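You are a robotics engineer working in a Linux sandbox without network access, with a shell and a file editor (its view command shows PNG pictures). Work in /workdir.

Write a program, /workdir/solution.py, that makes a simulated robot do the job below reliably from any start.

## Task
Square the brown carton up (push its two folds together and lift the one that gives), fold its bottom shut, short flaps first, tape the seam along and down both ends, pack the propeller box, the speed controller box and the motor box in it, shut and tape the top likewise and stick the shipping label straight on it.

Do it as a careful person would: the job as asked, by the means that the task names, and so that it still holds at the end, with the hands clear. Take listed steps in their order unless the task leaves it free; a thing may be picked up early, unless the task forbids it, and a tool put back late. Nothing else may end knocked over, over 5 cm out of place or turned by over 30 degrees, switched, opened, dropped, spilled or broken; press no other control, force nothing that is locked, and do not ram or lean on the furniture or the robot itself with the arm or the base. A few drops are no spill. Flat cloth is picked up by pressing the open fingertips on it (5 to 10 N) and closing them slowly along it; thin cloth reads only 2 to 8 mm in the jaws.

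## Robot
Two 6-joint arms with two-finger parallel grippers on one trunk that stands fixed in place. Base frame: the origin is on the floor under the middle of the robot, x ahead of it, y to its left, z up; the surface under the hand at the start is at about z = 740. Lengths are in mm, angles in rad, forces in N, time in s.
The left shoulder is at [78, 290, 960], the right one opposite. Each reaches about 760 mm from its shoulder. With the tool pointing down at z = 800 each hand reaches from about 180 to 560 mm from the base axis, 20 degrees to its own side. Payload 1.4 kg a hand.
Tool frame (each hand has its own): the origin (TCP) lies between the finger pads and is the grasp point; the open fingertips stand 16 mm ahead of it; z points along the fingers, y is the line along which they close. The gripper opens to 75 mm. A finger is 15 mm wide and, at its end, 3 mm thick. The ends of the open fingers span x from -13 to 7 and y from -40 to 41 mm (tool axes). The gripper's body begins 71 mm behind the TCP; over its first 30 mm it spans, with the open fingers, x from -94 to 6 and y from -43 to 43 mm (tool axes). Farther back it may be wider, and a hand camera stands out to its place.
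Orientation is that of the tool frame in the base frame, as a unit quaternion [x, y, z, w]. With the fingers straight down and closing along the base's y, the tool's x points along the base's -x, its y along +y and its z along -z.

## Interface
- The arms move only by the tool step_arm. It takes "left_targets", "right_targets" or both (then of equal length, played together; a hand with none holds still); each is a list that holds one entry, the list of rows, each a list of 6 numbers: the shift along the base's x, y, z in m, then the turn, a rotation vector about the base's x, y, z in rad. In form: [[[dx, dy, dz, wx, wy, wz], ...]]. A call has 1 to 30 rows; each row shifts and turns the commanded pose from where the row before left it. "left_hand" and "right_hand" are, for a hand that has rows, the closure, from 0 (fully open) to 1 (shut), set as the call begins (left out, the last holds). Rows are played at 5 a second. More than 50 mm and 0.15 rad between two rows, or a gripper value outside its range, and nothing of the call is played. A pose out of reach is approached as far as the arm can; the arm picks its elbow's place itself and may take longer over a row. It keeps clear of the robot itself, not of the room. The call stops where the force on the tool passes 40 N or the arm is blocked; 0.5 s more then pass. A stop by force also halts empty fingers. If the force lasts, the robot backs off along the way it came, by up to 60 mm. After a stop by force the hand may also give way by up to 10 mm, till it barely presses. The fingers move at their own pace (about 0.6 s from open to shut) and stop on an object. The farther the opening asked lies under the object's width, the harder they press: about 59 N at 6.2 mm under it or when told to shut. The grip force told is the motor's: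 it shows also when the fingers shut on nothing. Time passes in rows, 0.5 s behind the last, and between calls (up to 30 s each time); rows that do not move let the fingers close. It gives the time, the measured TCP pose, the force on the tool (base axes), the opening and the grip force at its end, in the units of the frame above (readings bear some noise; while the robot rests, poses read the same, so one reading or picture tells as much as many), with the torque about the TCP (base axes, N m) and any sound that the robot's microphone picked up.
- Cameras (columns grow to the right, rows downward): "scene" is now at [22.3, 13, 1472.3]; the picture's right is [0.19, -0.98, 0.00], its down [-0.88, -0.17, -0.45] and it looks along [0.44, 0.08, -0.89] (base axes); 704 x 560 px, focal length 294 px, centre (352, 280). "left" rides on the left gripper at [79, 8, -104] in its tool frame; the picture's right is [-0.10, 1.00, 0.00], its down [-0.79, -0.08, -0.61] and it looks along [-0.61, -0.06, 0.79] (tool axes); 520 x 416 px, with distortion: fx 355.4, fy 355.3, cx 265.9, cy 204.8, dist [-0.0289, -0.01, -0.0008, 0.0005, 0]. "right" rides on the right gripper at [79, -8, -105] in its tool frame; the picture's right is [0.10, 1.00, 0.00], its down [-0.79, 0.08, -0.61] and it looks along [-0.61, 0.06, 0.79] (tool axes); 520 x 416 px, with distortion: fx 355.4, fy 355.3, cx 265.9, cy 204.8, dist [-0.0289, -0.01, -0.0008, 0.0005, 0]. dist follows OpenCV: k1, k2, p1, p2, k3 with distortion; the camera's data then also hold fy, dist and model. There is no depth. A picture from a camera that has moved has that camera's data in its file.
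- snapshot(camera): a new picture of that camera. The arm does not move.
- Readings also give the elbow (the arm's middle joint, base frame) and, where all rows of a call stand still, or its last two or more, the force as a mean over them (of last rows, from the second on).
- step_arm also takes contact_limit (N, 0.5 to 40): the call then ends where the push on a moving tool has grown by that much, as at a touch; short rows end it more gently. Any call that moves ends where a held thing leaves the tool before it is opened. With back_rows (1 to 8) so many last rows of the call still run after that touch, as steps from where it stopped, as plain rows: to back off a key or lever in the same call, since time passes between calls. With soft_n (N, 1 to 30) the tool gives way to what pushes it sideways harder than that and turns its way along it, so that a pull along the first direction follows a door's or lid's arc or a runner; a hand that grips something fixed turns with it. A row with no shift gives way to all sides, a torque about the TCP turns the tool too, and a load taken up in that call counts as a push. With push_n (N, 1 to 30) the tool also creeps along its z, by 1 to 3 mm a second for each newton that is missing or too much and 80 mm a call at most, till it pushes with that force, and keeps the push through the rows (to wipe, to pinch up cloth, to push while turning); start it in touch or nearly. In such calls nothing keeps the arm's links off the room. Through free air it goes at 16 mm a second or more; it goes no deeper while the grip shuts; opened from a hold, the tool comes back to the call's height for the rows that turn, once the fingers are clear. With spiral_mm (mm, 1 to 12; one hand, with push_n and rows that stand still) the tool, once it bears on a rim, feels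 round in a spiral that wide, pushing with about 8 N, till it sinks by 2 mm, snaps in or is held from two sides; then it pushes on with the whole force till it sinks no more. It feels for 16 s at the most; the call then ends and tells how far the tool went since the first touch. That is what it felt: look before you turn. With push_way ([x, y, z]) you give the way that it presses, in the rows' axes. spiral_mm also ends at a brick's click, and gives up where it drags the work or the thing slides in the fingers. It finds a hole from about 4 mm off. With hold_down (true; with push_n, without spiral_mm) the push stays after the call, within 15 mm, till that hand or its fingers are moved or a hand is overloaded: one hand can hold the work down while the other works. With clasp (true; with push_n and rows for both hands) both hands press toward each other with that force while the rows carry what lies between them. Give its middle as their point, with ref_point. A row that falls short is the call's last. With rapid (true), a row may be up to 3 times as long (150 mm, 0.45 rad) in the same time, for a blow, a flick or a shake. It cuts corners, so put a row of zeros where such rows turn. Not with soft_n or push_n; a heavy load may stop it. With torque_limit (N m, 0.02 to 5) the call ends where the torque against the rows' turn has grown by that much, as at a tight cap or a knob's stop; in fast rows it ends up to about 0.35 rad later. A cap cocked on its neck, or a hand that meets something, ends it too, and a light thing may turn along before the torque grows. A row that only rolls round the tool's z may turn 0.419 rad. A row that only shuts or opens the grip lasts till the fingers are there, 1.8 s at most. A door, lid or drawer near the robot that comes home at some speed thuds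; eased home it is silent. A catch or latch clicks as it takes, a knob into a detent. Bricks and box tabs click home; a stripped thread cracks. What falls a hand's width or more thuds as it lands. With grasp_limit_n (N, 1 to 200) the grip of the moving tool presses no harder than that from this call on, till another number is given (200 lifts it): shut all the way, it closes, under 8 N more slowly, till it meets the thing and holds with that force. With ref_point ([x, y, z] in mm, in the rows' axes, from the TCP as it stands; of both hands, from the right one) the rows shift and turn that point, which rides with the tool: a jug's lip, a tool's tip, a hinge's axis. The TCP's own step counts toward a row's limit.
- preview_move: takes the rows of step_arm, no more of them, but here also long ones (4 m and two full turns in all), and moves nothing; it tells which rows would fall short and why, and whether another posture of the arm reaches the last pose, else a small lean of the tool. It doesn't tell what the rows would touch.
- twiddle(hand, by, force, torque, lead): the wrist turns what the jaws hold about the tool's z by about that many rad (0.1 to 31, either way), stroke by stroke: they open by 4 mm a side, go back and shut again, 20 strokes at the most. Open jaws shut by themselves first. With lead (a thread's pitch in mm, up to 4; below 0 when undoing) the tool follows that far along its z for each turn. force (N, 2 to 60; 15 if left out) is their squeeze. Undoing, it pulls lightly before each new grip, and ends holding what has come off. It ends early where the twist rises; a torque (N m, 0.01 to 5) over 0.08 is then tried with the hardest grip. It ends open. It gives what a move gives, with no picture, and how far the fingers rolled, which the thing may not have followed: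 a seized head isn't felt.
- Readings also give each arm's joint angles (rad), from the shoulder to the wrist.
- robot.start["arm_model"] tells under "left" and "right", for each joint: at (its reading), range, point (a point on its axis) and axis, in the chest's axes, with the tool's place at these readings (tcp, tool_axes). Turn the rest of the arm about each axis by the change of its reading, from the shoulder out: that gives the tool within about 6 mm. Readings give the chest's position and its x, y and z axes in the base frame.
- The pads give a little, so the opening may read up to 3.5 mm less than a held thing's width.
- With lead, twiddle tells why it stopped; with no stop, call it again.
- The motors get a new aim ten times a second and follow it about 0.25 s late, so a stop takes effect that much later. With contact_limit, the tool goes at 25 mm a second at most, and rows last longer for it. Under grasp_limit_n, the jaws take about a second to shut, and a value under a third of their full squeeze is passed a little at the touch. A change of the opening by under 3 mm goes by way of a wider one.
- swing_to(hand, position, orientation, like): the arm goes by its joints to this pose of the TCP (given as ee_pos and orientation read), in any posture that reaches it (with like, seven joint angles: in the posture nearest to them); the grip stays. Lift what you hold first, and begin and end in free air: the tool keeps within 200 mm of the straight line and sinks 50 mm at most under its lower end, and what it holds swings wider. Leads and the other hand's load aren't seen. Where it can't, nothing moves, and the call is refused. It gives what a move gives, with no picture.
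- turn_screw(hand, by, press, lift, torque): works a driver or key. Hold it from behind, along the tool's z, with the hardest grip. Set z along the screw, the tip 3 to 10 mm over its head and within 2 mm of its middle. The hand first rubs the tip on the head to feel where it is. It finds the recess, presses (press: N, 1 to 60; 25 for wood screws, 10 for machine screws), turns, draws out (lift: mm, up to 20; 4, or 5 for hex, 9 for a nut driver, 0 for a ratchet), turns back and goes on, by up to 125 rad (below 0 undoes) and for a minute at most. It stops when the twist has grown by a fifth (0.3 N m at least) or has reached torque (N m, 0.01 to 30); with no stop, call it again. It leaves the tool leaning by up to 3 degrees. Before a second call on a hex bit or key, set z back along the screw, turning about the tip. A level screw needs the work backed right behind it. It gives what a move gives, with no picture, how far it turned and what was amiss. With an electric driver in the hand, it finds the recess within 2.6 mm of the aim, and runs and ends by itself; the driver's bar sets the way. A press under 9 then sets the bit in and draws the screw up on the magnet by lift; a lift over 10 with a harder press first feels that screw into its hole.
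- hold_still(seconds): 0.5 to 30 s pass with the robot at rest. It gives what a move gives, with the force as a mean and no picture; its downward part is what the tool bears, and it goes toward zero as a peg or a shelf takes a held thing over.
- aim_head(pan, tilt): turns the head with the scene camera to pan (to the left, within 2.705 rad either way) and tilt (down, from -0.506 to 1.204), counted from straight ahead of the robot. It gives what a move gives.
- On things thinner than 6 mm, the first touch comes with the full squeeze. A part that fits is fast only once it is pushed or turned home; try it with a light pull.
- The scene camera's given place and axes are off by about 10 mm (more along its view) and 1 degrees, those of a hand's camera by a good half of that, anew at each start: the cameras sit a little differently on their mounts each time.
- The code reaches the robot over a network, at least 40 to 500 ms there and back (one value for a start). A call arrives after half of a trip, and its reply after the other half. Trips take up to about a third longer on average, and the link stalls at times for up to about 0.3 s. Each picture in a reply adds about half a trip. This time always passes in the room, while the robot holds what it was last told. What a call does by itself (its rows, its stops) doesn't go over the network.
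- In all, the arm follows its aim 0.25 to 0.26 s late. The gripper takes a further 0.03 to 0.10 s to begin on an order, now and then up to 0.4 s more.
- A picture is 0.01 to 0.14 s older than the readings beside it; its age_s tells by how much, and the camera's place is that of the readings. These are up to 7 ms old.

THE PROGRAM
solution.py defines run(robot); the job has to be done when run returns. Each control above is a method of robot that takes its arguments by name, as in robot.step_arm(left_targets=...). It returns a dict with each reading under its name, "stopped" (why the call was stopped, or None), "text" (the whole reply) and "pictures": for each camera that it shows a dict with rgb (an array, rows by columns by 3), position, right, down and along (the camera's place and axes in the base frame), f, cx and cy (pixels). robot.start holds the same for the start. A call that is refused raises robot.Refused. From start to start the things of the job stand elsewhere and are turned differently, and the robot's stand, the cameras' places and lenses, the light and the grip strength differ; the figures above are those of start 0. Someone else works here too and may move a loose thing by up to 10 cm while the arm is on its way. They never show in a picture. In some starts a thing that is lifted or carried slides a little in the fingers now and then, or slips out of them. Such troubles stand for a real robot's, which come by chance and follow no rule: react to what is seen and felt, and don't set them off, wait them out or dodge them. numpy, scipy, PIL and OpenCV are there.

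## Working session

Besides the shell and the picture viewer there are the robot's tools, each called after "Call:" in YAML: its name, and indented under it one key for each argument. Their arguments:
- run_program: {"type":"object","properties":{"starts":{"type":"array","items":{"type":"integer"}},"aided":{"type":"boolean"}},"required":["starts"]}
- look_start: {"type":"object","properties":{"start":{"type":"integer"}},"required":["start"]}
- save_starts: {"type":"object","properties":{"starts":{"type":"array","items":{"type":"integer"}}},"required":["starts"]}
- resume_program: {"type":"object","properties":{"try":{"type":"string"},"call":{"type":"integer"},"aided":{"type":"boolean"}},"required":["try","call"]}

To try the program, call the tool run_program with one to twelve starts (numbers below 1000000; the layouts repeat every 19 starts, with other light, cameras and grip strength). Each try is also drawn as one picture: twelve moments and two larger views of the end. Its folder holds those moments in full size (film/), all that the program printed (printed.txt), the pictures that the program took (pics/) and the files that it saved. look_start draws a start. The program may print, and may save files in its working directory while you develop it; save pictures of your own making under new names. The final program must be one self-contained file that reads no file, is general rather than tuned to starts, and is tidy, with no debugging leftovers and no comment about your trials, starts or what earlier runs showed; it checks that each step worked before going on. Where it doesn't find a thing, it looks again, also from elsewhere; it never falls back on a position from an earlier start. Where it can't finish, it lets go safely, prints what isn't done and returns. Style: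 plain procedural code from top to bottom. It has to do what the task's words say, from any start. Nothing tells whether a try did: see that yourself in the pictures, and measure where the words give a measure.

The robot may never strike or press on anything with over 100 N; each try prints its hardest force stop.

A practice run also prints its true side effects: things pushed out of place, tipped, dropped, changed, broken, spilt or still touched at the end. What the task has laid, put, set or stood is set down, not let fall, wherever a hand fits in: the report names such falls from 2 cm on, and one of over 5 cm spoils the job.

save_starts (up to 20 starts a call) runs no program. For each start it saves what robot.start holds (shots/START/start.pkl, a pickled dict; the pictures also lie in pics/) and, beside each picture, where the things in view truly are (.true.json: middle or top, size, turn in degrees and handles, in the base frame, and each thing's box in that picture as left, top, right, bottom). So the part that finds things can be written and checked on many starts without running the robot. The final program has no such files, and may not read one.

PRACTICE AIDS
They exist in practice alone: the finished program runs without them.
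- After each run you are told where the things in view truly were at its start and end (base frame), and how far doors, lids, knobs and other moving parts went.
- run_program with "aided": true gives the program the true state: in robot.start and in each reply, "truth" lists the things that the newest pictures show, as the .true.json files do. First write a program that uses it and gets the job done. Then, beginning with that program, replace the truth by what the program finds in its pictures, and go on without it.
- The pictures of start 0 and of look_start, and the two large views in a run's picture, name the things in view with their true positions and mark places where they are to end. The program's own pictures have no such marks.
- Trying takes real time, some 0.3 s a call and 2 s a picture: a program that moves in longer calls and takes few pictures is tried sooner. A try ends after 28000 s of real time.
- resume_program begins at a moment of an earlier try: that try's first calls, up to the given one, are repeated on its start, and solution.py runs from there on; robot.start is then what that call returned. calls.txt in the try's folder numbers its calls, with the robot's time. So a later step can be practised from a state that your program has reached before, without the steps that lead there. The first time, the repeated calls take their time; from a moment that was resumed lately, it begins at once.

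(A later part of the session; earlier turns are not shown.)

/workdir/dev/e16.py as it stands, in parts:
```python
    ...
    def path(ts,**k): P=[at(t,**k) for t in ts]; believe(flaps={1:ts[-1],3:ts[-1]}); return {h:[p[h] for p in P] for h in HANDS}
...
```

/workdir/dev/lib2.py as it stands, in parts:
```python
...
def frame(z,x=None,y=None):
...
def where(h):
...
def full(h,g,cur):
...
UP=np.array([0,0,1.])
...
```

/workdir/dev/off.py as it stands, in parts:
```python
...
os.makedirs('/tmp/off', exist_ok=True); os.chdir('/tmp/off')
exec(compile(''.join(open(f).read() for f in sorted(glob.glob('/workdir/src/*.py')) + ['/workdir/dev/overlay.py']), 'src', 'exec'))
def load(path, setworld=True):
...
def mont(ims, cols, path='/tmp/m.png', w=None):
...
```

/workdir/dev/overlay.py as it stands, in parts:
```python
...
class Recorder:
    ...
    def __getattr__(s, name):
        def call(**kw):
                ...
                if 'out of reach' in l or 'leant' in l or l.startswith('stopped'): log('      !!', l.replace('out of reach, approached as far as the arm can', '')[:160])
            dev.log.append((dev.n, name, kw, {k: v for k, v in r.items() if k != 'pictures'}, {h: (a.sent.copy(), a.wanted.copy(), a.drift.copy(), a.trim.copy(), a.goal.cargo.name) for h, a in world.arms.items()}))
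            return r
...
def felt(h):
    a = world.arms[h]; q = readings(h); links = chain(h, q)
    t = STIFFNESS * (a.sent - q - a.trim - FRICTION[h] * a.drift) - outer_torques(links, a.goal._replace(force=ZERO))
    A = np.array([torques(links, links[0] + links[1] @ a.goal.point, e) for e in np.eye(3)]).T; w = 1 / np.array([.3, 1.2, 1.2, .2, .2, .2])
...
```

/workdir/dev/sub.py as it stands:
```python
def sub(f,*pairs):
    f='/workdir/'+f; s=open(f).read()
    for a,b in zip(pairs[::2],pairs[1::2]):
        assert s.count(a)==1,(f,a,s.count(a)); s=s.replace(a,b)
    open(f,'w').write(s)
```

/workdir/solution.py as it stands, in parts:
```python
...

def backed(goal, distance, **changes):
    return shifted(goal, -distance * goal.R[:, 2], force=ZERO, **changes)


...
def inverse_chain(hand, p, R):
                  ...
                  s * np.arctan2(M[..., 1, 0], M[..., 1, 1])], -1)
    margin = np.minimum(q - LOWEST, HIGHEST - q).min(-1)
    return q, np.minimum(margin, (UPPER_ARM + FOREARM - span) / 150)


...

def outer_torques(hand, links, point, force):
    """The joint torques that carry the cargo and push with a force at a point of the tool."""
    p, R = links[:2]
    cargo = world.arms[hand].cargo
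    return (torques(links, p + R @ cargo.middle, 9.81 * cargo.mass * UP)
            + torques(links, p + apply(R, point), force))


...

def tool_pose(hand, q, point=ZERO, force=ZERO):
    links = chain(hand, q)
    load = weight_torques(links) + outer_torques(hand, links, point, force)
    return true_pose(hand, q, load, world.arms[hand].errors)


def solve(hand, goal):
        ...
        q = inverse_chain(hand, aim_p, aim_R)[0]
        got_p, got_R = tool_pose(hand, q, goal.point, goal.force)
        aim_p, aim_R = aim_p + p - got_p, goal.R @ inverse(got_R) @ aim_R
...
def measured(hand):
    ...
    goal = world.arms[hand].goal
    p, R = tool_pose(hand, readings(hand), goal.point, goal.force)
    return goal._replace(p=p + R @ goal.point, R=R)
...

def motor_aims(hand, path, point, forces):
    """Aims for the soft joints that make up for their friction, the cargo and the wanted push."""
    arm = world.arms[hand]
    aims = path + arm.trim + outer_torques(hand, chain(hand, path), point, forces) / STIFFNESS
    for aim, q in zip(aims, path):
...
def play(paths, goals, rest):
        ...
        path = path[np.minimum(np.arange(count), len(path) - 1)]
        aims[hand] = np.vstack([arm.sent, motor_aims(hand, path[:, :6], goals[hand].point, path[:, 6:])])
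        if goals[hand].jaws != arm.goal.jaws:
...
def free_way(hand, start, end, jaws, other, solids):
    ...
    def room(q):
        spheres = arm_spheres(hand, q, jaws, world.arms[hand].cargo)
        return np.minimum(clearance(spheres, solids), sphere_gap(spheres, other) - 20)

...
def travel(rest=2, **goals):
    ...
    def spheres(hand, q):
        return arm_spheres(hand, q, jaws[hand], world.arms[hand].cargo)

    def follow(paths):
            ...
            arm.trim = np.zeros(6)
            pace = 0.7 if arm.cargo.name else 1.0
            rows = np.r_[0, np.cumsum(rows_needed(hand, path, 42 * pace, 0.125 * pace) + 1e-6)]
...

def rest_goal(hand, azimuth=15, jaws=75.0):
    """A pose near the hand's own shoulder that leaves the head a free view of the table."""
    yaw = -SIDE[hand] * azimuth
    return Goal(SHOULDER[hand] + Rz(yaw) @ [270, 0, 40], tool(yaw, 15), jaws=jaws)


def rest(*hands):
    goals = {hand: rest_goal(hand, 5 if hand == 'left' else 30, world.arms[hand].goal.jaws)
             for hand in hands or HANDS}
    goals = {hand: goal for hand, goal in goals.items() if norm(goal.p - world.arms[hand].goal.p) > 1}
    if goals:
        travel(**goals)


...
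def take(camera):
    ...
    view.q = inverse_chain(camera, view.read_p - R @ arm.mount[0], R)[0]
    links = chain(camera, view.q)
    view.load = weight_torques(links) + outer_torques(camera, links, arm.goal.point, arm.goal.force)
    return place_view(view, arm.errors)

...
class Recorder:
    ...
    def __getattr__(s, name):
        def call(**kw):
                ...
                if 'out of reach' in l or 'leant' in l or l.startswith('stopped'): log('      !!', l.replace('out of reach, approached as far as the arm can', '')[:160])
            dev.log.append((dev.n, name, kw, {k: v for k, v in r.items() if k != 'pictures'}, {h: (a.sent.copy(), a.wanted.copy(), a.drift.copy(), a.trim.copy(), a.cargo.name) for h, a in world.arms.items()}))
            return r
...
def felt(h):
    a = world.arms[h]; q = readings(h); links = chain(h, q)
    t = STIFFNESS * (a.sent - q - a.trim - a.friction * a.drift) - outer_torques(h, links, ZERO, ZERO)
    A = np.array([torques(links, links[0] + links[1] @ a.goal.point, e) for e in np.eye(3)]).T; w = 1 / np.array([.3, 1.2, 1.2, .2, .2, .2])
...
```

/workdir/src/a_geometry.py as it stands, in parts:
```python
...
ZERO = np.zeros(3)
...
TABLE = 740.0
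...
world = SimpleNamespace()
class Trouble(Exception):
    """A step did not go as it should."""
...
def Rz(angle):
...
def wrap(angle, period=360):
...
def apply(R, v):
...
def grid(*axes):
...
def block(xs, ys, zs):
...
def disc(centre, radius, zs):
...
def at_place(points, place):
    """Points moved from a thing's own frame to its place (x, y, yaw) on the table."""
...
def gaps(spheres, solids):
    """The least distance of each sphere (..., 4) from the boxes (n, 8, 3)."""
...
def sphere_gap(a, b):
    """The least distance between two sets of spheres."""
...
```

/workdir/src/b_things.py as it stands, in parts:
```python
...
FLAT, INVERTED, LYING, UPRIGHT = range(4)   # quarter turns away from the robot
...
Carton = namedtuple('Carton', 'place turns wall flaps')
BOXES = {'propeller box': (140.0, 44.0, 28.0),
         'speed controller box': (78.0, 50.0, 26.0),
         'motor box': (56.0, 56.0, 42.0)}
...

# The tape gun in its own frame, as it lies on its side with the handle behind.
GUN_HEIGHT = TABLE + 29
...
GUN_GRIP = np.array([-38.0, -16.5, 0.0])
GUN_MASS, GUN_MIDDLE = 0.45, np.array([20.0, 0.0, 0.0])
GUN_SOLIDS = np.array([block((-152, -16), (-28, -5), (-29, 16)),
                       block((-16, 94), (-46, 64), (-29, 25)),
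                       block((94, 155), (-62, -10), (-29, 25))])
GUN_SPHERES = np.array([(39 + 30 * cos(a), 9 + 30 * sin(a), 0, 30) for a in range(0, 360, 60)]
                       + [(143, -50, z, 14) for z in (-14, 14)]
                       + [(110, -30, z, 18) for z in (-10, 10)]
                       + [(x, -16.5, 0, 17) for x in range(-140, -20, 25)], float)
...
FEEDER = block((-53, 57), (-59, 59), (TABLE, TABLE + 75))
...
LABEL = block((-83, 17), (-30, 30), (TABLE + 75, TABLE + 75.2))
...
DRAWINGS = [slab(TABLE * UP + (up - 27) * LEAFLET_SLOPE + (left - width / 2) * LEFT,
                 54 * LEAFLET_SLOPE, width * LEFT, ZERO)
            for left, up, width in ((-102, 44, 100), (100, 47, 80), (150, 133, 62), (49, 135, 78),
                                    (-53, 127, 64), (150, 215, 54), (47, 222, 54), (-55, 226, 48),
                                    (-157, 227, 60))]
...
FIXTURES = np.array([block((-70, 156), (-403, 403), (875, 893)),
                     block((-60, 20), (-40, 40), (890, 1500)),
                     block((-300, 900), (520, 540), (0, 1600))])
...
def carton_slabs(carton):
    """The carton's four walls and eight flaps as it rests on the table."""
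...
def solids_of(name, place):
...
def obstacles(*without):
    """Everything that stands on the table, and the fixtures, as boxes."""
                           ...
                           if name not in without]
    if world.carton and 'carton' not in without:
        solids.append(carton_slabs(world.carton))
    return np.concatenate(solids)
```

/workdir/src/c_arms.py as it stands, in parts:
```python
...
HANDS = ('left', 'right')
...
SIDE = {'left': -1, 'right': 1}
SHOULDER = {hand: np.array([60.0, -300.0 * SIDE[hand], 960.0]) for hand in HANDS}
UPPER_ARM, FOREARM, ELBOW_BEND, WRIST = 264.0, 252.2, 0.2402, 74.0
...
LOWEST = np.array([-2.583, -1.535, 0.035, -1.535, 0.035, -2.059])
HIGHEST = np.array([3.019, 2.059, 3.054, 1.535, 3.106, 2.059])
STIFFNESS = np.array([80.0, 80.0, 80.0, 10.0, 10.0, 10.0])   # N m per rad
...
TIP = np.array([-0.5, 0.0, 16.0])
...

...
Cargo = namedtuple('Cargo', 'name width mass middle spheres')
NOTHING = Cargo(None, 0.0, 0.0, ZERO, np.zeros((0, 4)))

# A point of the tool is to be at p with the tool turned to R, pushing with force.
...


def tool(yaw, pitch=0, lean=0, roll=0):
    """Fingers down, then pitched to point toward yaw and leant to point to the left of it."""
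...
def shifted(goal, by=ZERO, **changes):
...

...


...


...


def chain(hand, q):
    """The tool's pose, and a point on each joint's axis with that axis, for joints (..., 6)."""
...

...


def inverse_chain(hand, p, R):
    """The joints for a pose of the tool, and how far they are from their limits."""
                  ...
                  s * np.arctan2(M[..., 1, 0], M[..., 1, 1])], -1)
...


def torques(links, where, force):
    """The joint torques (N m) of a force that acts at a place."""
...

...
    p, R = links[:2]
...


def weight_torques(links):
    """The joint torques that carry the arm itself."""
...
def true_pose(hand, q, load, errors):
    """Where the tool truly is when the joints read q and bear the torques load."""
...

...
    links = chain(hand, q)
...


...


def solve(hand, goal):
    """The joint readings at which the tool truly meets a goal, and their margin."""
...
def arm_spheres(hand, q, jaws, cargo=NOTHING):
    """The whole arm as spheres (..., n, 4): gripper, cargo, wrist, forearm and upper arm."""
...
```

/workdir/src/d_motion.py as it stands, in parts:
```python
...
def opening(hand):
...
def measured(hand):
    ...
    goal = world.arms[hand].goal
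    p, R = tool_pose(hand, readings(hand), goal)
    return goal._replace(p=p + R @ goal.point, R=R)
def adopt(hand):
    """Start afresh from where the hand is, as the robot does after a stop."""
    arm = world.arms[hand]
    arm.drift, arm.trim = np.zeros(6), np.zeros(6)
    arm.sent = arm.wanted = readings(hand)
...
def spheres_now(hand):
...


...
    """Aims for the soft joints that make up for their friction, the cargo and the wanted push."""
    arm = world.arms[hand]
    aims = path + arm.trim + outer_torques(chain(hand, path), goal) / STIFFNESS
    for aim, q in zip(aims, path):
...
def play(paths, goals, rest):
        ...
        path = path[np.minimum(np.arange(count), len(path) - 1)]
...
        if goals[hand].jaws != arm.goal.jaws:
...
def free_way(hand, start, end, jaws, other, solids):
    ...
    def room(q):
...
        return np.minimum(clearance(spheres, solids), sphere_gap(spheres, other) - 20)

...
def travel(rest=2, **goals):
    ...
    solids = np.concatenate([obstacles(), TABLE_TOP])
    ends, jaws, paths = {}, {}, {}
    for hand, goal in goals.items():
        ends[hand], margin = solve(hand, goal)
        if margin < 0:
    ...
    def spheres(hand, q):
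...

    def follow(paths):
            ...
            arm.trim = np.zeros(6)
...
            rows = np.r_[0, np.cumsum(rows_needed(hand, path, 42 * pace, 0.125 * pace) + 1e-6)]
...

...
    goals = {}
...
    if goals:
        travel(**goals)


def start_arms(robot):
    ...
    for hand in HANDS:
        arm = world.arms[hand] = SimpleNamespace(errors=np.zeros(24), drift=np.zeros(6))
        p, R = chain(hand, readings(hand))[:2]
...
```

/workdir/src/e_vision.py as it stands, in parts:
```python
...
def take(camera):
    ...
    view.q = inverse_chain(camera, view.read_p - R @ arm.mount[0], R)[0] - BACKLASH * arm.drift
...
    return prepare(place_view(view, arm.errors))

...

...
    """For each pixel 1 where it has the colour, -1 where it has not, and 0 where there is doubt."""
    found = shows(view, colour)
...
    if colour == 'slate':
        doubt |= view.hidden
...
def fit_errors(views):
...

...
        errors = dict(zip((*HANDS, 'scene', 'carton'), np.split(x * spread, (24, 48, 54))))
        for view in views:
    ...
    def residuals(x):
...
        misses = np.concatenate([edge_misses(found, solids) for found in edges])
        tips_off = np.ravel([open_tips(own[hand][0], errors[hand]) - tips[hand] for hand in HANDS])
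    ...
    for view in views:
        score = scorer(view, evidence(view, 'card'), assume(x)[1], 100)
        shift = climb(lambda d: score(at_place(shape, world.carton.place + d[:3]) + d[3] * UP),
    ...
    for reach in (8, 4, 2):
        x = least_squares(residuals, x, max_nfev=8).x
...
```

View /tmp/maps.png

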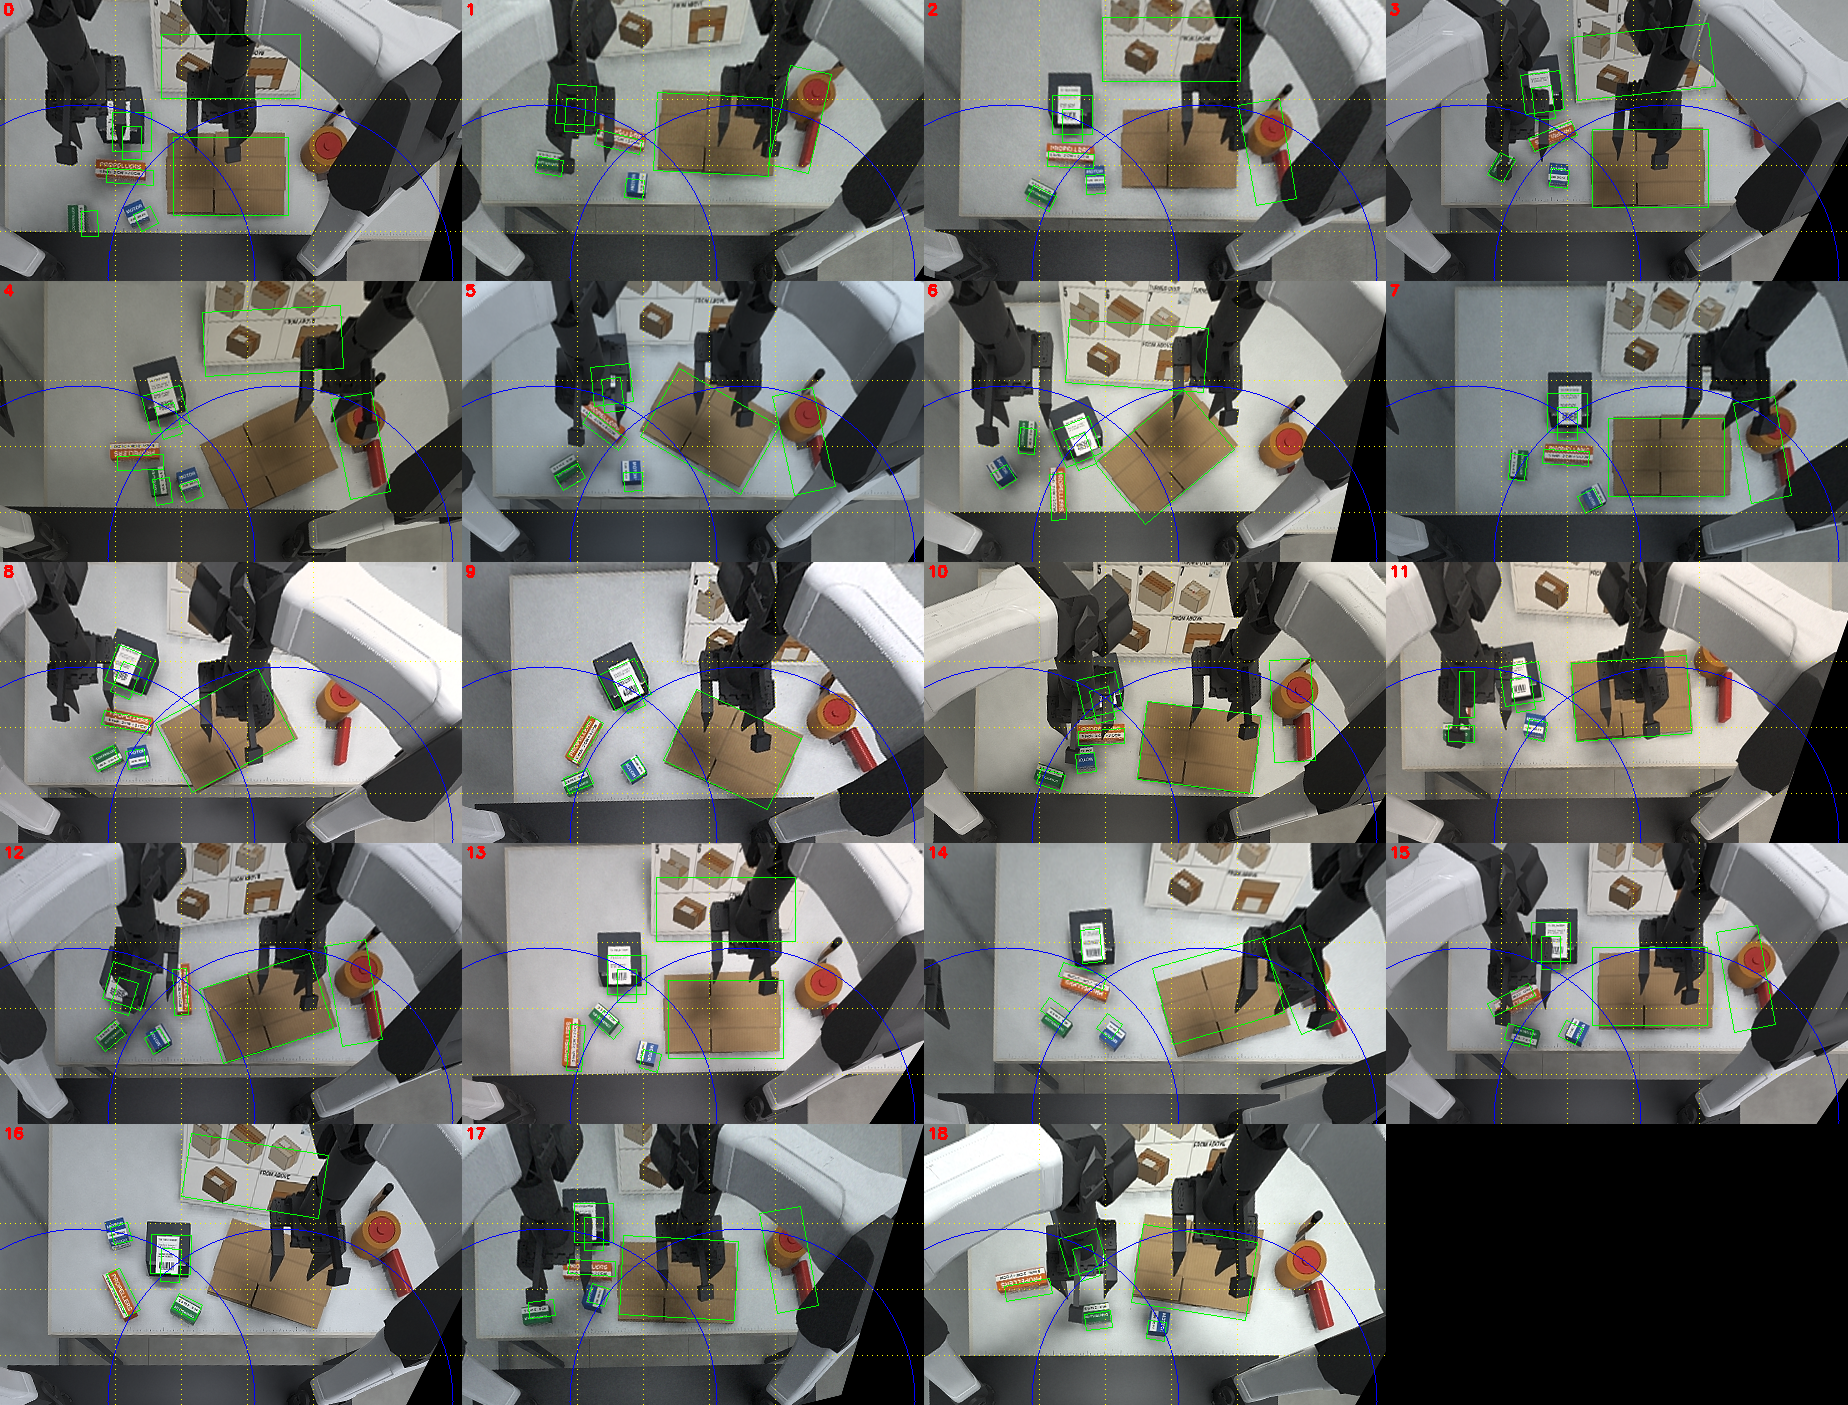

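```bash
cd /workdir; python3 - <<'E'
exec(open('dev/sub.py').read())
sub('src/c_arms.py',
'''# A point of the tool is to be at p with the tool turned to R, pushing with force.
Goal = namedtuple('Goal', 'p R point jaws force', defaults=(ZERO, 0.0, ZERO))
Cargo = namedtuple('Cargo', 'name width mass middle spheres')
NOTHING = Cargo(None, 0.0, 0.0, ZERO, np.zeros((0, 4)))
''',
'''# What a hand holds, in the tool's frame.
Cargo = namedtuple('Cargo', 'name width mass middle spheres')
NOTHING = Cargo(None, 0.0, 0.0, ZERO, np.zeros((0, 4)))

# A point of the tool is to be at p with the tool turned to R, pushing with force.
Goal = namedtuple('Goal', 'p R point jaws force cargo', defaults=(ZERO, 0.0, ZERO, NOTHING))
''',
'''def backed(goal, distance, **changes):
    return shifted(goal, -distance * goal.R[:, 2], force=ZERO, **changes)
''',
'''def backed(goal, distance, up=0, **changes):
    return shifted(goal, up * UP - distance * goal.R[:, 2], force=ZERO, **changes)


def placed(goal, place):
    """A goal moved from a thing's own frame to its place, or to many places."""
    R = Rz(place[..., 2])
    return goal._replace(p=at_place(goal.p, place), R=R @ goal.R, force=apply(R, goal.force))


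def tip_depth(R, direction):
    """How far the corners of the shut fingertips stand out from their middle in a direction."""
    return np.abs(direction @ R) @ [7.5, 3, 0]
''',
'''    margin = np.minimum(q - LOWEST, HIGHEST - q).min(-1)
    return q, np.minimum(margin, (UPPER_ARM + FOREARM - span) / 150)
''',
'''    return q, np.minimum(joint_margin(q), (UPPER_ARM + FOREARM - span) / 150)
''',
'''def inverse_chain(hand, p, R):''',
'''def joint_margin(q):
    return np.minimum(q - LOWEST, HIGHEST - q).min(-1)


def inverse_chain(hand, p, R):''',
'''def outer_torques(hand, links, point, force):
    """The joint torques that carry the cargo and push with a force at a point of the tool."""
    p, R = links[:2]
    cargo = world.arms[hand].cargo
    return (torques(links, p + R @ cargo.middle, 9.81 * cargo.mass * UP)
            + torques(links, p + apply(R, point), force))
''',
'''def outer_torques(links, goal):
    """The joint torques that carry a goal's cargo and push with its force."""
    p, R = links[:2]
    return (torques(links, p + R @ goal.cargo.middle, 9.81 * goal.cargo.mass * UP)
            + torques(links, p + R @ goal.point, goal.force))
''',
'''def tool_pose(hand, q, point=ZERO, force=ZERO):
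    links = chain(hand, q)
    load = weight_torques(links) + outer_torques(hand, links, point, force)
    return true_pose(hand, q, load, world.arms[hand].errors)
''',
'''def joint_load(hand, q, goal):
    links = chain(hand, q)
    return weight_torques(links) + outer_torques(links, goal)


def tool_pose(hand, q, goal):
    return true_pose(hand, q, joint_load(hand, q, goal), world.arms[hand].errors)
''',
'tool_pose(hand, q, goal.point, goal.force)','tool_pose(hand, q, goal)')
sub('src/d_motion.py',
'tool_pose(hand, readings(hand), goal.point, goal.force)','tool_pose(hand, readings(hand), goal)',
'''    arm = world.arms[hand]
    return arm_spheres(hand, readings(hand), opening(hand), arm.cargo)''',
'''    return arm_spheres(hand, readings(hand), opening(hand), world.arms[hand].goal.cargo)''',
'def motor_aims(hand, path, point, forces):','def motor_aims(hand, path, goal):',
'outer_torques(hand, chain(hand, path), point, forces)','outer_torques(chain(hand, path), goal)',
'''        aims[hand] = np.vstack([arm.sent, motor_aims(hand, path[:, :6], goals[hand].point, path[:, 6:])])''',
'''        pushing = goals[hand]._replace(force=path[:, 6:])
        aims[hand] = np.vstack([arm.sent, motor_aims(hand, path[:, :6], pushing)])''',
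'''        spheres = arm_spheres(hand, q, jaws, world.arms[hand].cargo)
''','''        spheres = arm_spheres(hand, q, jaws, world.arms[hand].goal.cargo)
''',
'''    ends, jaws, paths = {}, {}, {}
    for hand, goal in goals.items():
''','''    ends, jaws, paths = {}, {}, {}
    for hand, goal in goals.items():
''',
'''        return arm_spheres(hand, q, jaws[hand], world.arms[hand].cargo)''','''        return arm_spheres(hand, q, jaws[hand], goals[hand].cargo)''',
'pace = 0.7 if arm.cargo.name else 1.0','pace = 0.7 if arm.goal.cargo.name else 1.0',
'''def rest_goal(hand, azimuth=15, jaws=75.0):
    """A pose near the hand's own shoulder that leaves the head a free view of the table."""
    yaw = -SIDE[hand] * azimuth
    return Goal(SHOULDER[hand] + Rz(yaw) @ [270, 0, 40], tool(yaw, 15), jaws=jaws)


def rest(*hands):
    goals = {hand: rest_goal(hand, 5 if hand == 'left' else 30, world.arms[hand].goal.jaws)
             for hand in hands or HANDS}
    goals = {hand: goal for hand, goal in goals.items() if norm(goal.p - world.arms[hand].goal.p) > 1}
    if goals:
        travel(**goals)
''','''def park(**azimuths):
    """Draw the hands in to their own shoulders, turned outward, for the head to see the table."""
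    goals = {}
    for hand, azimuth in (azimuths or {'left': 5, 'right': 30}).items():
        yaw, goal = -SIDE[hand] * azimuth, world.arms[hand].goal
        p = SHOULDER[hand] + Rz(yaw) @ [270, 0, 40]
        if norm(p - goal.p) > 1:
            goals[hand] = goal._replace(p=p, R=tool(yaw, 15), point=ZERO, force=ZERO)
    if goals:
        travel(**goals)
''',
'SimpleNamespace(errors=np.zeros(24), cargo=NOTHING, drift=np.zeros(6))','SimpleNamespace(errors=np.zeros(24), drift=np.zeros(6))')
sub('src/e_vision.py',
'''    links = chain(camera, view.q)
    view.load = weight_torques(links) + outer_torques(camera, links, arm.goal.point, arm.goal.force)
''','''    view.load = joint_load(camera, view.q, arm.goal)
''',
'''    def placed(x):
        errors = dict''','''    def assume(x):
        errors = dict''',
'''        errors, solids = placed(x)
        misses =''','''        errors, solids = assume(x)
        misses =''',
"placed(x)[1], 100)","assume(x)[1], 100)",
'''        errors, solids = placed(x)
        edges =''','''        errors, solids = assume(x)
        edges =''',
'''def evidence(view, colour, unsure=()):
    """For each pixel 1 where it has the colour, -1 where it has not, and 0 where there is doubt."""
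    found = shows(view, colour)
    doubt = np.where(found, silhouette(view, unsure), view.hidden | shows(view, 'dark'))
''','''def evidence(view, colour, alike=(), covers=()):
    """For each pixel 1 where it has the colour, -1 where it has not, and 0 where there is doubt."""
    found = shows(view, colour)
    doubt = np.where(found, silhouette(view, alike),
                     view.hidden | shows(view, 'dark') | silhouette(view, covers))
''')
E
cat > src/f_finding.py <<'E'


# ------------------------------------------------------------------ finding the things

def looks_of(name):
    """A thing's colour, its parts of that colour, its white parts, and how it may be turned."""
    if name in BOXES:
        length, width, height = BOXES[name]
        xs, ys, top = (-length / 2, length / 2), (-width / 2, width / 2), TABLE + height
        parts = [block(xs, (-0.1 * width, ys[1]), [top]), block(xs, ys, (top - height / 4, top))]
        parts += [block([x], ys, (TABLE, top)) for x in xs]
        stripe = block(xs, (-0.43 * width, -0.1 * width), [top])
        return BOX_COLOURS[name], parts, [stripe], range(-180, 180, 15)
    if name == 'tape gun':
        hub = disc((39, 9), 36, [GUN_HEIGHT + 24])
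        handle = block((-152, -22), (-26.5, -6.5), (GUN_HEIGHT - 14, GUN_HEIGHT + 15))
        return 'red', [hub, handle], [], range(-180, 180, 12)
    if name == 'label feeder':
        return 'slate', [FEEDER], [LABEL], range(-75, 76, 15)
    return 'card', DRAWINGS, [], range(-40, 41, 8)


def brown_things(without):
    """The things of the carton's colour, as boxes."""
    solids = list(carton_slabs(world.carton)) if world.carton and without != 'carton' else []
    for name, parts in (('tape gun', GUN_SOLIDS[1:] + GUN_HEIGHT * UP), ('leaflet', np.array(DRAWINGS))):
        if name in world.places and name != without:
            solids += list(at_place(parts, world.places[name]))
    return solids


def without_print(view, layer):
    size = 3 if view.camera == 'scene' else 9
    return cv2.morphologyEx(layer, cv2.MORPH_CLOSE, np.ones((size, size)))


def whiteness(view):
    """Evidence for white paper, which is brighter than the table around it."""
    level = (np.clip(view.image.max(2), 0, 2) * 127).astype(np.uint8)
    around = cv2.medianBlur(level, 61 if view.camera == 'scene' else 181) / 127
    white = without_print(view, view.image.min(2)) > 1.08 * around
    return np.where(view.hidden, 0, np.where(white, 1, -1)).astype(np.float32)


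def find(view, name, near=None):
    """Where a thing is in a view, or None if it is not seen well enough."""
    colour, parts, whites, yaws = looks_of(name)
    marks = evidence(view, colour, brown_things(name) if colour == 'card' else (),
                     carton_slabs(world.carton) if world.carton else ())
    if name in BOXES:
        marks = without_print(view, marks)
    white = whiteness(view) if whites else 0 * marks

    def laid(place):
        return [at_place(part, place) for part in parts], [at_place(part, place) for part in whites]

    def fit(starts, reach, steps):
        around = np.vstack([at_place(np.vstack(parts), place) for place in starts])
        coloured, blank = scorer(view, marks, around, reach), scorer(view, white, around, reach)

        def score(place):
            solids, holes = laid(place)
            return coloured(solids, holes) + (0.5 * blank(holes) if whites else 0)
        return [climb(score, start, steps, 4) for start in sorted(starts, key=score)[-4:]]

    anchor = parts[0].mean(0)
    fits = [] if near is None else fit([near], 60, (12, 12, 6))
    for middle in blobs(view, marks, anchor[2], 6 if name == 'leaflet' else 2):
        fits += fit([np.r_[middle - (Rz(yaw) @ anchor)[:2], yaw] for yaw in yaws], 30, (6, 6, 6))
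    if not fits:
        return None
    place, score = fit([max(fits, key=lambda found: found[1])[0]], 12, (2, 2, 1))[0]
    solids = laid(place)[0]
    area = scorer(view, np.ones_like(marks), np.vstack(solids), 12)(solids)
    world.quality = score / max(area, 1)
    enough = 0.2 if name == 'leaflet' else 0.35
    return np.r_[place[:2], wrap(place[2])] if score > max(enough * area, 30) else None


def shift_carton(view, marks, belief):
    """The carton moved, with its shape as believed, to where it best fits a view; and its score."""
    shape = carton_slabs(belief._replace(place=ZERO))
    starts = [belief.place]
    for middle in blobs(view, marks, shape[..., 2].mean(), 1):
        starts += [np.r_[middle, belief.place[2] + turn] for turn in range(-45, 46, 15)]
    patch = scorer(view, marks, np.vstack([at_place(shape, start) for start in starts]), 60, 300)

    def score(place):
        return patch(at_place(shape, place)) - 0.1 * norm(place - belief.place)
    fits = [climb(score, start, (12, 12, 6), 4) for start in (belief.place, max(starts, key=score))]
    place, best = max(fits, key=lambda found: found[1])
    return belief._replace(place=place), best


def find_carton(view, beliefs):
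    """The carton's place and shape in a view, from the shapes that it may have; or None."""
    marks = evidence(view, 'card', brown_things('carton'))
    belief = max((shift_carton(view, marks, belief) for belief in beliefs), key=lambda found: found[1])[0]
    spread = np.r_[30, 30, 15, 10, np.where(np.abs(belief.flaps - 45) < 42, 10, 3)]
    patch = scorer(view, marks, carton_slabs(belief), 40)

    def shaped(x):
        x = x * spread
        return Carton(belief.place + x[:3], belief.turns, belief.wall + x[3], belief.flaps + x[4:])

    x, score = climb(lambda x: patch(carton_slabs(shaped(x))) - 4 * x @ x, np.zeros(12),
                     [0.15] * 3 + [1] * 9, 3)
    for reach in (4, 2):
        edges = card_edges(view, carton_slabs(shaped(x)), reach)
        x = least_squares(lambda x: np.r_[x, 0.7 * softened(edge_misses(edges, carton_slabs(shaped(x))))],
                          x, max_nfev=6, diff_step=0.01, x_scale=0.2).x
    area = silhouette(view, carton_slabs(shaped(x))).sum()
    world.quality = score / max(area, 1), len(edges.uv), edges.sought
    return shaped(x) if score > 0.4 * area and len(edges.uv) > 15 else None
E
python3 - <<'E'
exec(open('/workdir/dev/sub.py').read())
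sub('src/b_things.py',"""         'motor box': (56.0, 56.0, 42.0)}
""","""         'motor box': (56.0, 56.0, 42.0)}
BOX_COLOURS = dict(zip(BOXES, ('orange', 'green', 'blue')))
""")
sub('src/f_finding.py',"x, max_nfev=6, diff_step=0.01, x_scale=0.2).x","x, max_nfev=8).x")
sub('dev/overlay.py',"a.trim.copy(), a.cargo.name)","a.trim.copy(), a.goal.cargo.name)","outer_torques(h, links, ZERO, ZERO)","outer_torques(links, a.goal._replace(force=ZERO))")
E
sed -n '/^def arc/,/^def sidetool/p;/^def park_gun/,/^def RL/p' dev/lib2.py
```

```text
def park_gun():
    R=Rz(10*DEG)@DOWN
    jgo(right=([340,-466,860],R),right_hand=.3)
    go(right=([340,-466,785],),step=12); grip('right',1)
    go(right=[([340,-466,805],),([290,-640,805],Rz(40*DEG)@DOWN),([290,-640,783],)],step=20); grip('right',.3)
    go(right=([290,-640,880],),still=3); snap('right'); 
def take_gun(kap=10,mass=.35):
    c,G0=gunpose(); R=G0@Ry(-kap*DEG)@Rz(np.pi)@DOWN; p=c+G0@HANDLE; ref('right',ZERO)
    jgo(right=(p+[0,0,110],R),right_hand=.4)
    go(right=(p+[0,0,2],),step=12,still=3); snap('right','grasp0'); grip('right',1); snap('right','grasp1'); c,G0=gunpose()
    p,R=where('right'); S.Rg=G0.T@R; ref('right',R.T@(c+G0@ROLLER-p)); S.load['right']=(mass,R.T@(c+G0@[20,0,0]-p))
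    log('gun in hand',S.ref['right'],rv(S.Rg@(Ry(-kap*DEG)@Rz(np.pi)@DOWN).T)/DEG)
    go(right=(S.goal['right'][0]+[0,0,110],),step=20,still=3)
def guncheck():
    t=S.truth.get('red tape gun'); p,R=where('right'); Gm=R@S.Rg.T
    if t: log('    gun true-est',np.array(t['centre'])-(p-Gm@ROLLER))
def RL(a): return Rx(-a*DEG)@DOWN
def arc(k,t,r,s,off=1.8):
    """point on the outer face of flap k (0-3 bottom, 4-7 top; front,right,back,left) at angle t, radius r, s along its hinge from the middle; and the inward push"""
    m=S.mem; f=m['flaps'].copy(); f[k]=t; V=carton(m['p'],m['R'],m['wall'],f)[4+k]
    d,u,n=[(V[i]-V[0])/np.linalg.norm(V[i]-V[0]) for i in (4,2,1)]
    return (V[0]+V[5])/2+s*d+r*u+off*n,-n
UP=np.array([0,0,1.])
def yawof(R):
    X=R[:,0]*(1 if R[1,0]<0 else -1); return np.arctan2(X[0],-X[1])/DEG
def sidetool(h,yaw,th,lam,flip):
```

```bash
cd /workdir; cat > src/g_looking.py <<'E'


# ------------------------------------------------------------------ looking

def lookouts(target):
    """Views of the table from the head, with the arms drawn aside, and then from the hands."""
    for left, right in ((5, 30), (12, 80), (-8, 10), (35, 55)):
        park(left=left, right=right)
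        yield take('scene')
    for hand in HANDS:
        if not world.arms[hand].goal.cargo.name:
            for goal in spread_views(hand, target, 3):
                travel(rest=4, **{hand: goal})
                yield take(hand)
            park()


def seek(name):
    """Look for a thing until it is found."""
    near = world.places.get(name)
    for view in lookouts(np.r_[(400, -100) if near is None else near[:2], TABLE]):
        place = find(view, name, near)
        if place is not None:
            world.places[name] = place
            return
    raise Trouble('the %s is not to be seen' % name)


def has_moved(place, before, period=360):
    return norm(place[:2] - before[:2]) > 12 or abs(wrap(place[2] - before[2], period)) > 8


def survey():
    """Find the carton afresh, and with it the other things that are in view."""
    for view in lookouts(np.r_[world.carton.place[:2], TABLE + 60]):
        carton = find_carton(view, [world.carton] + world.maybe)
        if carton:
            break
    else:
        raise Trouble('the carton is not to be seen')
    world.carton, world.maybe = carton, []
    for name in loose_things() + ['label feeder']:
        place = find(view, name, world.places[name])
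        if place is not None and has_moved(place, world.places[name], 90):
            world.places[name] = place


def make_sure_of_carton():
    """Check, with the hands close by, that the carton is still where it was seen."""
    view = take('scene')
    carton = shift_carton(view, evidence(view, 'card', brown_things('carton')), world.carton)[0]
    if has_moved(carton.place, world.carton.place):
        world.carton = carton
        raise Trouble('the carton has moved')


def take_stock():
    """Find all the things, and learn from the flat carton how the arms and cameras are off."""
    world.reply = world.robot.aim_head(pan=-0.3, tilt=1.08)
    world.carton = None
    seek('tape gun')
    world.carton = Carton(np.array([400.0, -200.0, 0.0]), FLAT, 2.0, np.zeros(8))
    for view in lookouts(np.r_[world.carton.place[:2], TABLE]):
        carton = find_carton(view, [world.carton])
        if carton and view.camera == 'scene':
            world.carton = world.carton._replace(place=carton.place)
            break
    else:
        raise Trouble('the carton is not to be seen')
    for name in ('leaflet', 'label feeder', *BOXES):
        seek(name)

    views = [view]
    for hand in HANDS:
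        for goal in spread_views(hand, np.r_[world.carton.place[:2], TABLE], 12):
            travel(rest=4, **{hand: goal})
            views.append(take(hand))
        park()
    make_sure_of_carton()
    errors, misses = fit_errors(views)
    if np.median(np.concatenate(misses)) > 0.8:
        raise Trouble('the views of the carton do not agree')
    world.head_errors = errors['scene']
    for hand in HANDS:
        world.arms[hand].errors = errors[hand]
        adopt(hand)

    world.carton = world.carton._replace(place=world.carton.place + errors['carton'])
    for name in list(world.places):
        seek(name)
    world.gun_home = world.places['tape gun']
    corners = obstacles('leaflet')[len(FIXTURES):].reshape(-1, 3)
    world.front = max(corners[:, 0].min(), 190)
E
cat > src/h_planning.py <<'E'


# ------------------------------------------------------------------ planning
#
# A pose is a dict with a goal for one hand or both, given about a thing's place. It may also hold
# the 'body' that the hands move, and the 'share' of the way to that place at which it is taken.
# A job is a list of parts; each part is a dict of the styles it can be done in, with their poses.
# Ease is 1 where there is fair room for the joints and round the arms, and 0 where there is none.

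CARTON_PLACES = grid((400, 425, 450, 475, 505, 540), range(-370, 51, 30), range(-20, 51, 10))


def body_of(solids):
    """Boxes as a cloud of small spheres."""
    edges = solids[:, [4, 2, 1]] - solids[:, :1]
    points = (solids[:, :1] + grid(np.linspace(0, 1, 5), (0, 1), (0, 1)) @ edges).reshape(-1, 3)
    return np.c_[points, np.zeros(len(points))]


def carton_body(carton, shift=ZERO):
    return body_of(carton_slabs(carton._replace(place=ZERO)) + shift)[::2]


def stance(pose, places):
    """For each place, the ease of a pose for the arms alone, and all that it fills as spheres."""
    easy, arms, aimed = np.full(len(places), 2.0), [], []
    for hand in HANDS:
        if hand in pose:
            goal = placed(pose[hand], places)
            q, margin = solve(hand, goal)
            aims = q + outer_torques(chain(hand, q), goal) / STIFFNESS
            arms.append(arm_spheres(hand, q, goal.jaws, goal.cargo))
            aimed.append(arm_spheres(hand, aims, goal.jaws) if goal.force.any() else arms[-1])
            easy = np.min([easy, margin / 0.12, (joint_margin(aims) + 0.04) / 0.12,
                           clearance(aimed[-1], FIXTURES) / 20], 0)
    if len(arms) == 2:
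        easy = np.minimum(easy, np.minimum(sphere_gap(*arms), sphere_gap(*aimed)) / 20)
    if 'body' in pose:
        arms.append(np.insert(at_place(pose['body'][:, :3], places[:, None]), 3, 0, axis=-1))
    return easy, np.concatenate(arms, -2)


def on_the_way(pose, places, start):
    return places if start is None else start + pose.get('share', 1) * (places - start)


def ease(poses, places, solids, movable=(), start=None):
    """The ease of going through some poses, for each place. Movable things only lessen it."""
    easy = np.full(len(places), 2.0)
    for pose in poses:
        live = np.flatnonzero(easy > 0)
        if len(live):
            own, spheres = stance(pose, on_the_way(pose, places[live], start))
            easy[live] = np.minimum(easy[live], own)
            live, spheres = live[own > 0], spheres[own > 0]
        if len(live):
            easy[live] = np.minimum(easy[live], gaps(spheres, solids).min(-1) / 20)
            if len(movable):
                easy[live] = np.minimum(easy[live], np.maximum(gaps(spheres, movable).min(-1) / 15, 1.1))
    return easy


def rate(job, places, start=None):
    """The ease of each part of a job on the carton, by style and place."""
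    solids = obstacles('carton', *loose_things())
    movable = np.array([solid for name in loose_things() for solid in solids_of(name, world.places[name])])
    return [np.array([ease(poses, places, solids, movable, start) for poses in part.values()])
            for part in job]


def job_ease(job, places, start=None):
    return np.min([ratings.max(0) for ratings in rate(job, places, start)], 0)


def best_styles(job, place, start=None):
    """The style in which each part of a job is best done at a place, and the room that it takes."""
    styles = [list(part)[ratings.argmax()] for part, ratings in zip(job, rate(job, place[None], start))]
    room = [stance(pose, on_the_way(pose, place[None], start))[1][0]
            for part, style in zip(job, styles) for pose in part[style]]
    return styles, np.vstack(room)
E
cat > src/i_handling.py <<'E'


# ------------------------------------------------------------------ picking and putting

def gun_grasp(pitch, roll):
    return Goal(GUN_GRIP + (GUN_HEIGHT + 2) * UP, tool(0, pitch, 0, roll), jaws=48.0)


def box_grasp(name, yaw, pitch, ahead=0, depth=18):
    """The open fingers astride a box, with the camera toward yaw and the tips so far ahead."""
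    width, height = BOXES[name][1:]
    return Goal(Rz(yaw) @ [ahead, 0, TABLE + height - depth], tool(yaw, pitch, 0, 180), TIP,
                min(width + 20, 75.0))


def holding(name, grasp):
    """A grasp, in the thing's own frame, shut on that thing."""
    tcp = grasp.p - grasp.R @ grasp.point
    if name in BOXES:
        spheres = body_of(solids_of(name, ZERO))
        width, mass, middle = BOXES[name][1], BOX_MASS, spheres[:, :3].mean(0)
    else:
        spheres = GUN_SPHERES + [0, 0, GUN_HEIGHT, 0]
        width, mass, middle = GUN_HANDLE, GUN_MASS, GUN_MIDDLE + GUN_HEIGHT * UP
    spheres = np.c_[(spheres[:, :3] - tcp) @ grasp.R, spheres[:, 3]]
    return grasp._replace(jaws=0.0, cargo=Cargo(name, width, mass, (middle - tcp) @ grasp.R, spheres))


def box_yaws(name):
    return range(0, 360, 90 if BOXES[name][0] == BOXES[name][1] else 180)


def grasp_ease(name, hand, grasp, places):
    """The ease of taking a thing from each of some places, or of putting it there."""
    lifted = shifted(holding(name, grasp), 60 * UP, jaws=grasp.jaws)
    poses = [{hand: goal} for goal in (grasp, backed(grasp, 75), lifted)]
    return ease(poses, places, obstacles(name)) + 0.2


def check_hold(hand):
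    cargo = world.arms[hand].goal.cargo
    if abs(opening(hand) + 1.5 - cargo.width) > 4.5:
        raise Trouble('the %s is not in the hand' % cargo.name)


def pick(name, hand, grasp):
    place = world.places[name]
    goal = placed(grasp, place)
    travel(rest=3, **{hand: backed(goal, 75)})
    seen = find(take(hand), name, place)
    if seen is not None and has_moved(seen, place, 90):
        world.places[name] = seen
        raise Trouble('the %s has moved' % name)
    move(rest=2, **{hand: goal})
    settle(hand)
    if norm(measured(hand).p - goal.p) > 6:
        raise Trouble('the fingers do not get round the ' + name)
    grip(hand, 0.0)
    held = placed(holding(name, grasp), place)
    if abs(opening(hand) + 1.5 - held.cargo.width) > 4.5:
        grip(hand, grasp.jaws)
        raise Trouble('the fingers have missed the ' + name)
    del world.places[name]
    move(**{hand: [held, shifted(held, 60 * UP)]})
    check_hold(hand)


def let_go(hand, goal, jaws):
    """Lower the cargo the last bit to a goal, until it rests, and open the fingers."""
    move(rest=2, **{hand: shifted(goal, 8 * UP)})
    settle(hand, within=3)
    check_hold(hand)
    move(step=4, **{hand: shifted(goal, force=-UP)})
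    move(rest=2, **{hand: goal._replace(cargo=NOTHING)})
    grip(hand, jaws)


def put(name, hand, grasp, place):
    goal = placed(holding(name, grasp), place)
    travel(**{hand: shifted(goal, 60 * UP)})
    let_go(hand, goal, grasp.jaws)
    world.places[name] = place
    move(step=15, **{hand: backed(world.arms[hand].goal, 75)})


def spots_for(name):
    """The free places on the table that a thing could be put in."""
    if name in BOXES:
        spots = grid(range(220, 600, 35), range(-400, 300, 35), range(-180, 180, 30))
    else:
        spots = grid(range(300, 600, 25), range(-720, -400, 25), range(-30, 91, 10))
    points = at_place(body_of(solids_of(name, ZERO))[:, :3], spots[:, None])
    spheres = np.insert(points, 3, 0, axis=-1)
    low, high = points.min(1), points.max(1)
    free = (low[:, 0] > world.front) & (high[:, 1] < 310) & (low[:, 1] > min(world.gun_home[1] - 290, -750))
    return spots[free][gaps(spheres[free], obstacles(name)).min(-1) > 25]


def relocate(name, spots, worth):
    """Move a thing to one of some spots: one that is easy and worth much, and near if possible."""
    seek(name)
    place, best = world.places[name], (0,)
    if name in BOXES:
        grasps = [box_grasp(name, yaw, pitch) for yaw in box_yaws(name) for pitch in (-30, -10, 10, 30)]
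    else:
        grasps = [gun_grasp(pitch, roll) for pitch in (0, 15, 30, 45) for roll in (0, 180)]
    good = np.flatnonzero(worth > 0)
    good = good[np.argsort(norm(spots[good] - place, axis=1) / 2000 - worth[good])[:250]]
    spots, worth = spots[good], worth[good] * (1 - norm(spots[good] - place, axis=1) / 3000)
    for hand in HANDS:
        for grasp in grasps:
            first = grasp_ease(name, hand, grasp, place[None])[0]
            if first > 0.25 and len(spots):
                score = min(first, 1.5) * np.minimum(grasp_ease(name, hand, grasp, spots) - 0.25, 1) * worth
                if score.max() > best[0]:
                    best = score.max(), hand, grasp, spots[score.argmax()]
    if not best[0]:
        return False
    hand, grasp, spot = best[1:]
    pick(name, hand, grasp)
    put(name, hand, grasp, spot)
    return True


def put_aside(name, room):
    """Move a thing out of some room; the gun goes where it can be taken up for taping."""
    spots = spots_for(name)
    low = room[room[:, 2] - room[:, 3] < TABLE + 90]
    apart = np.array([gaps(low, solids_of(name, spot)).min(initial=200) for spot in spots])
    if name in BOXES:
        return relocate(name, spots, np.clip((apart - 20) / 40, 0, 1))
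    handy = np.clip(grasp_ease(name, 'right', TAPING_GRASP, spots) - 0.6, 0, 0.6)
    return relocate(name, spots, handy * np.clip((apart - 20) / 40, 0, 1) * (-spots[:, 1] - 400) / 150)


def make_room(room):
    """Put aside a thing that lies in some room, and tell whether there was one."""
    apart = {name: gaps(room, solids_of(name, world.places[name])).min() for name in loose_things()}
    blocking = [name for name in sorted(apart, key=apart.get) if apart[name] < 12]
    if blocking and not any(put_aside(name, room) for name in blocking + list(apart)):
        raise Trouble('the %s is in the way' % blocking[0])
    return bool(blocking)


def withdraw():
    """Let go of the work, set down what is held, and draw the hands back."""
    for hand in HANDS:
        adopt(hand)
        goal = world.arms[hand].goal
        if goal.cargo.name and abs(opening(hand) + 1.5 - goal.cargo.width) > 4.5:
            goal = goal._replace(cargo=NOTHING)
        if not goal.cargo.name:
            move(rest=4, **{hand: goal._replace(jaws=min(opening(hand) + 12, 75.0))})
        goal = world.arms[hand].goal
        ways = [backed(goal, back, up) for back, up in ((50, 20), (25, 50), (0, 50), (20, 0), (0, 0))]
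        move(**{hand: next(way for way in ways if solve(hand, way)[1] > 0 or way is ways[-1])})
    park()
E
python3 - <<'E'
exec(open('/workdir/dev/sub.py').read())
sub('src/b_things.py',"BOX_COLOURS = dict(zip(BOXES, ('orange', 'green', 'blue')))\n","BOX_COLOURS = dict(zip(BOXES, ('orange', 'green', 'blue')))\nBOX_MASS = 0.08\n",
"GUN_MASS, GUN_MIDDLE = 0.45,","GUN_HANDLE, GUN_MASS, GUN_MIDDLE = 23.0, 0.45,",
'''    if world.carton and 'carton' not in without:
        solids.append(carton_slabs(world.carton))
    return np.concatenate(solids)
''','''    if world.carton and 'carton' not in without:
        solids += [carton_slabs(carton) for carton in [world.carton] + world.maybe]
    return np.concatenate(solids)


def loose_things():
    """The things on the table that may be put aside."""
    return [name for name in (*BOXES, 'tape gun') if name in world.places]
''')
E
python3 - <<'E'
exec(open('/workdir/dev/off.py').read())
ims=[cv2.imdecode(pickle.load(open(views('042_start%d'%s,'scene')[0],'rb'))['png'],1) for s in (2,14,6,9)]
mont(ims,2)
E
```

```text
(no output)
```

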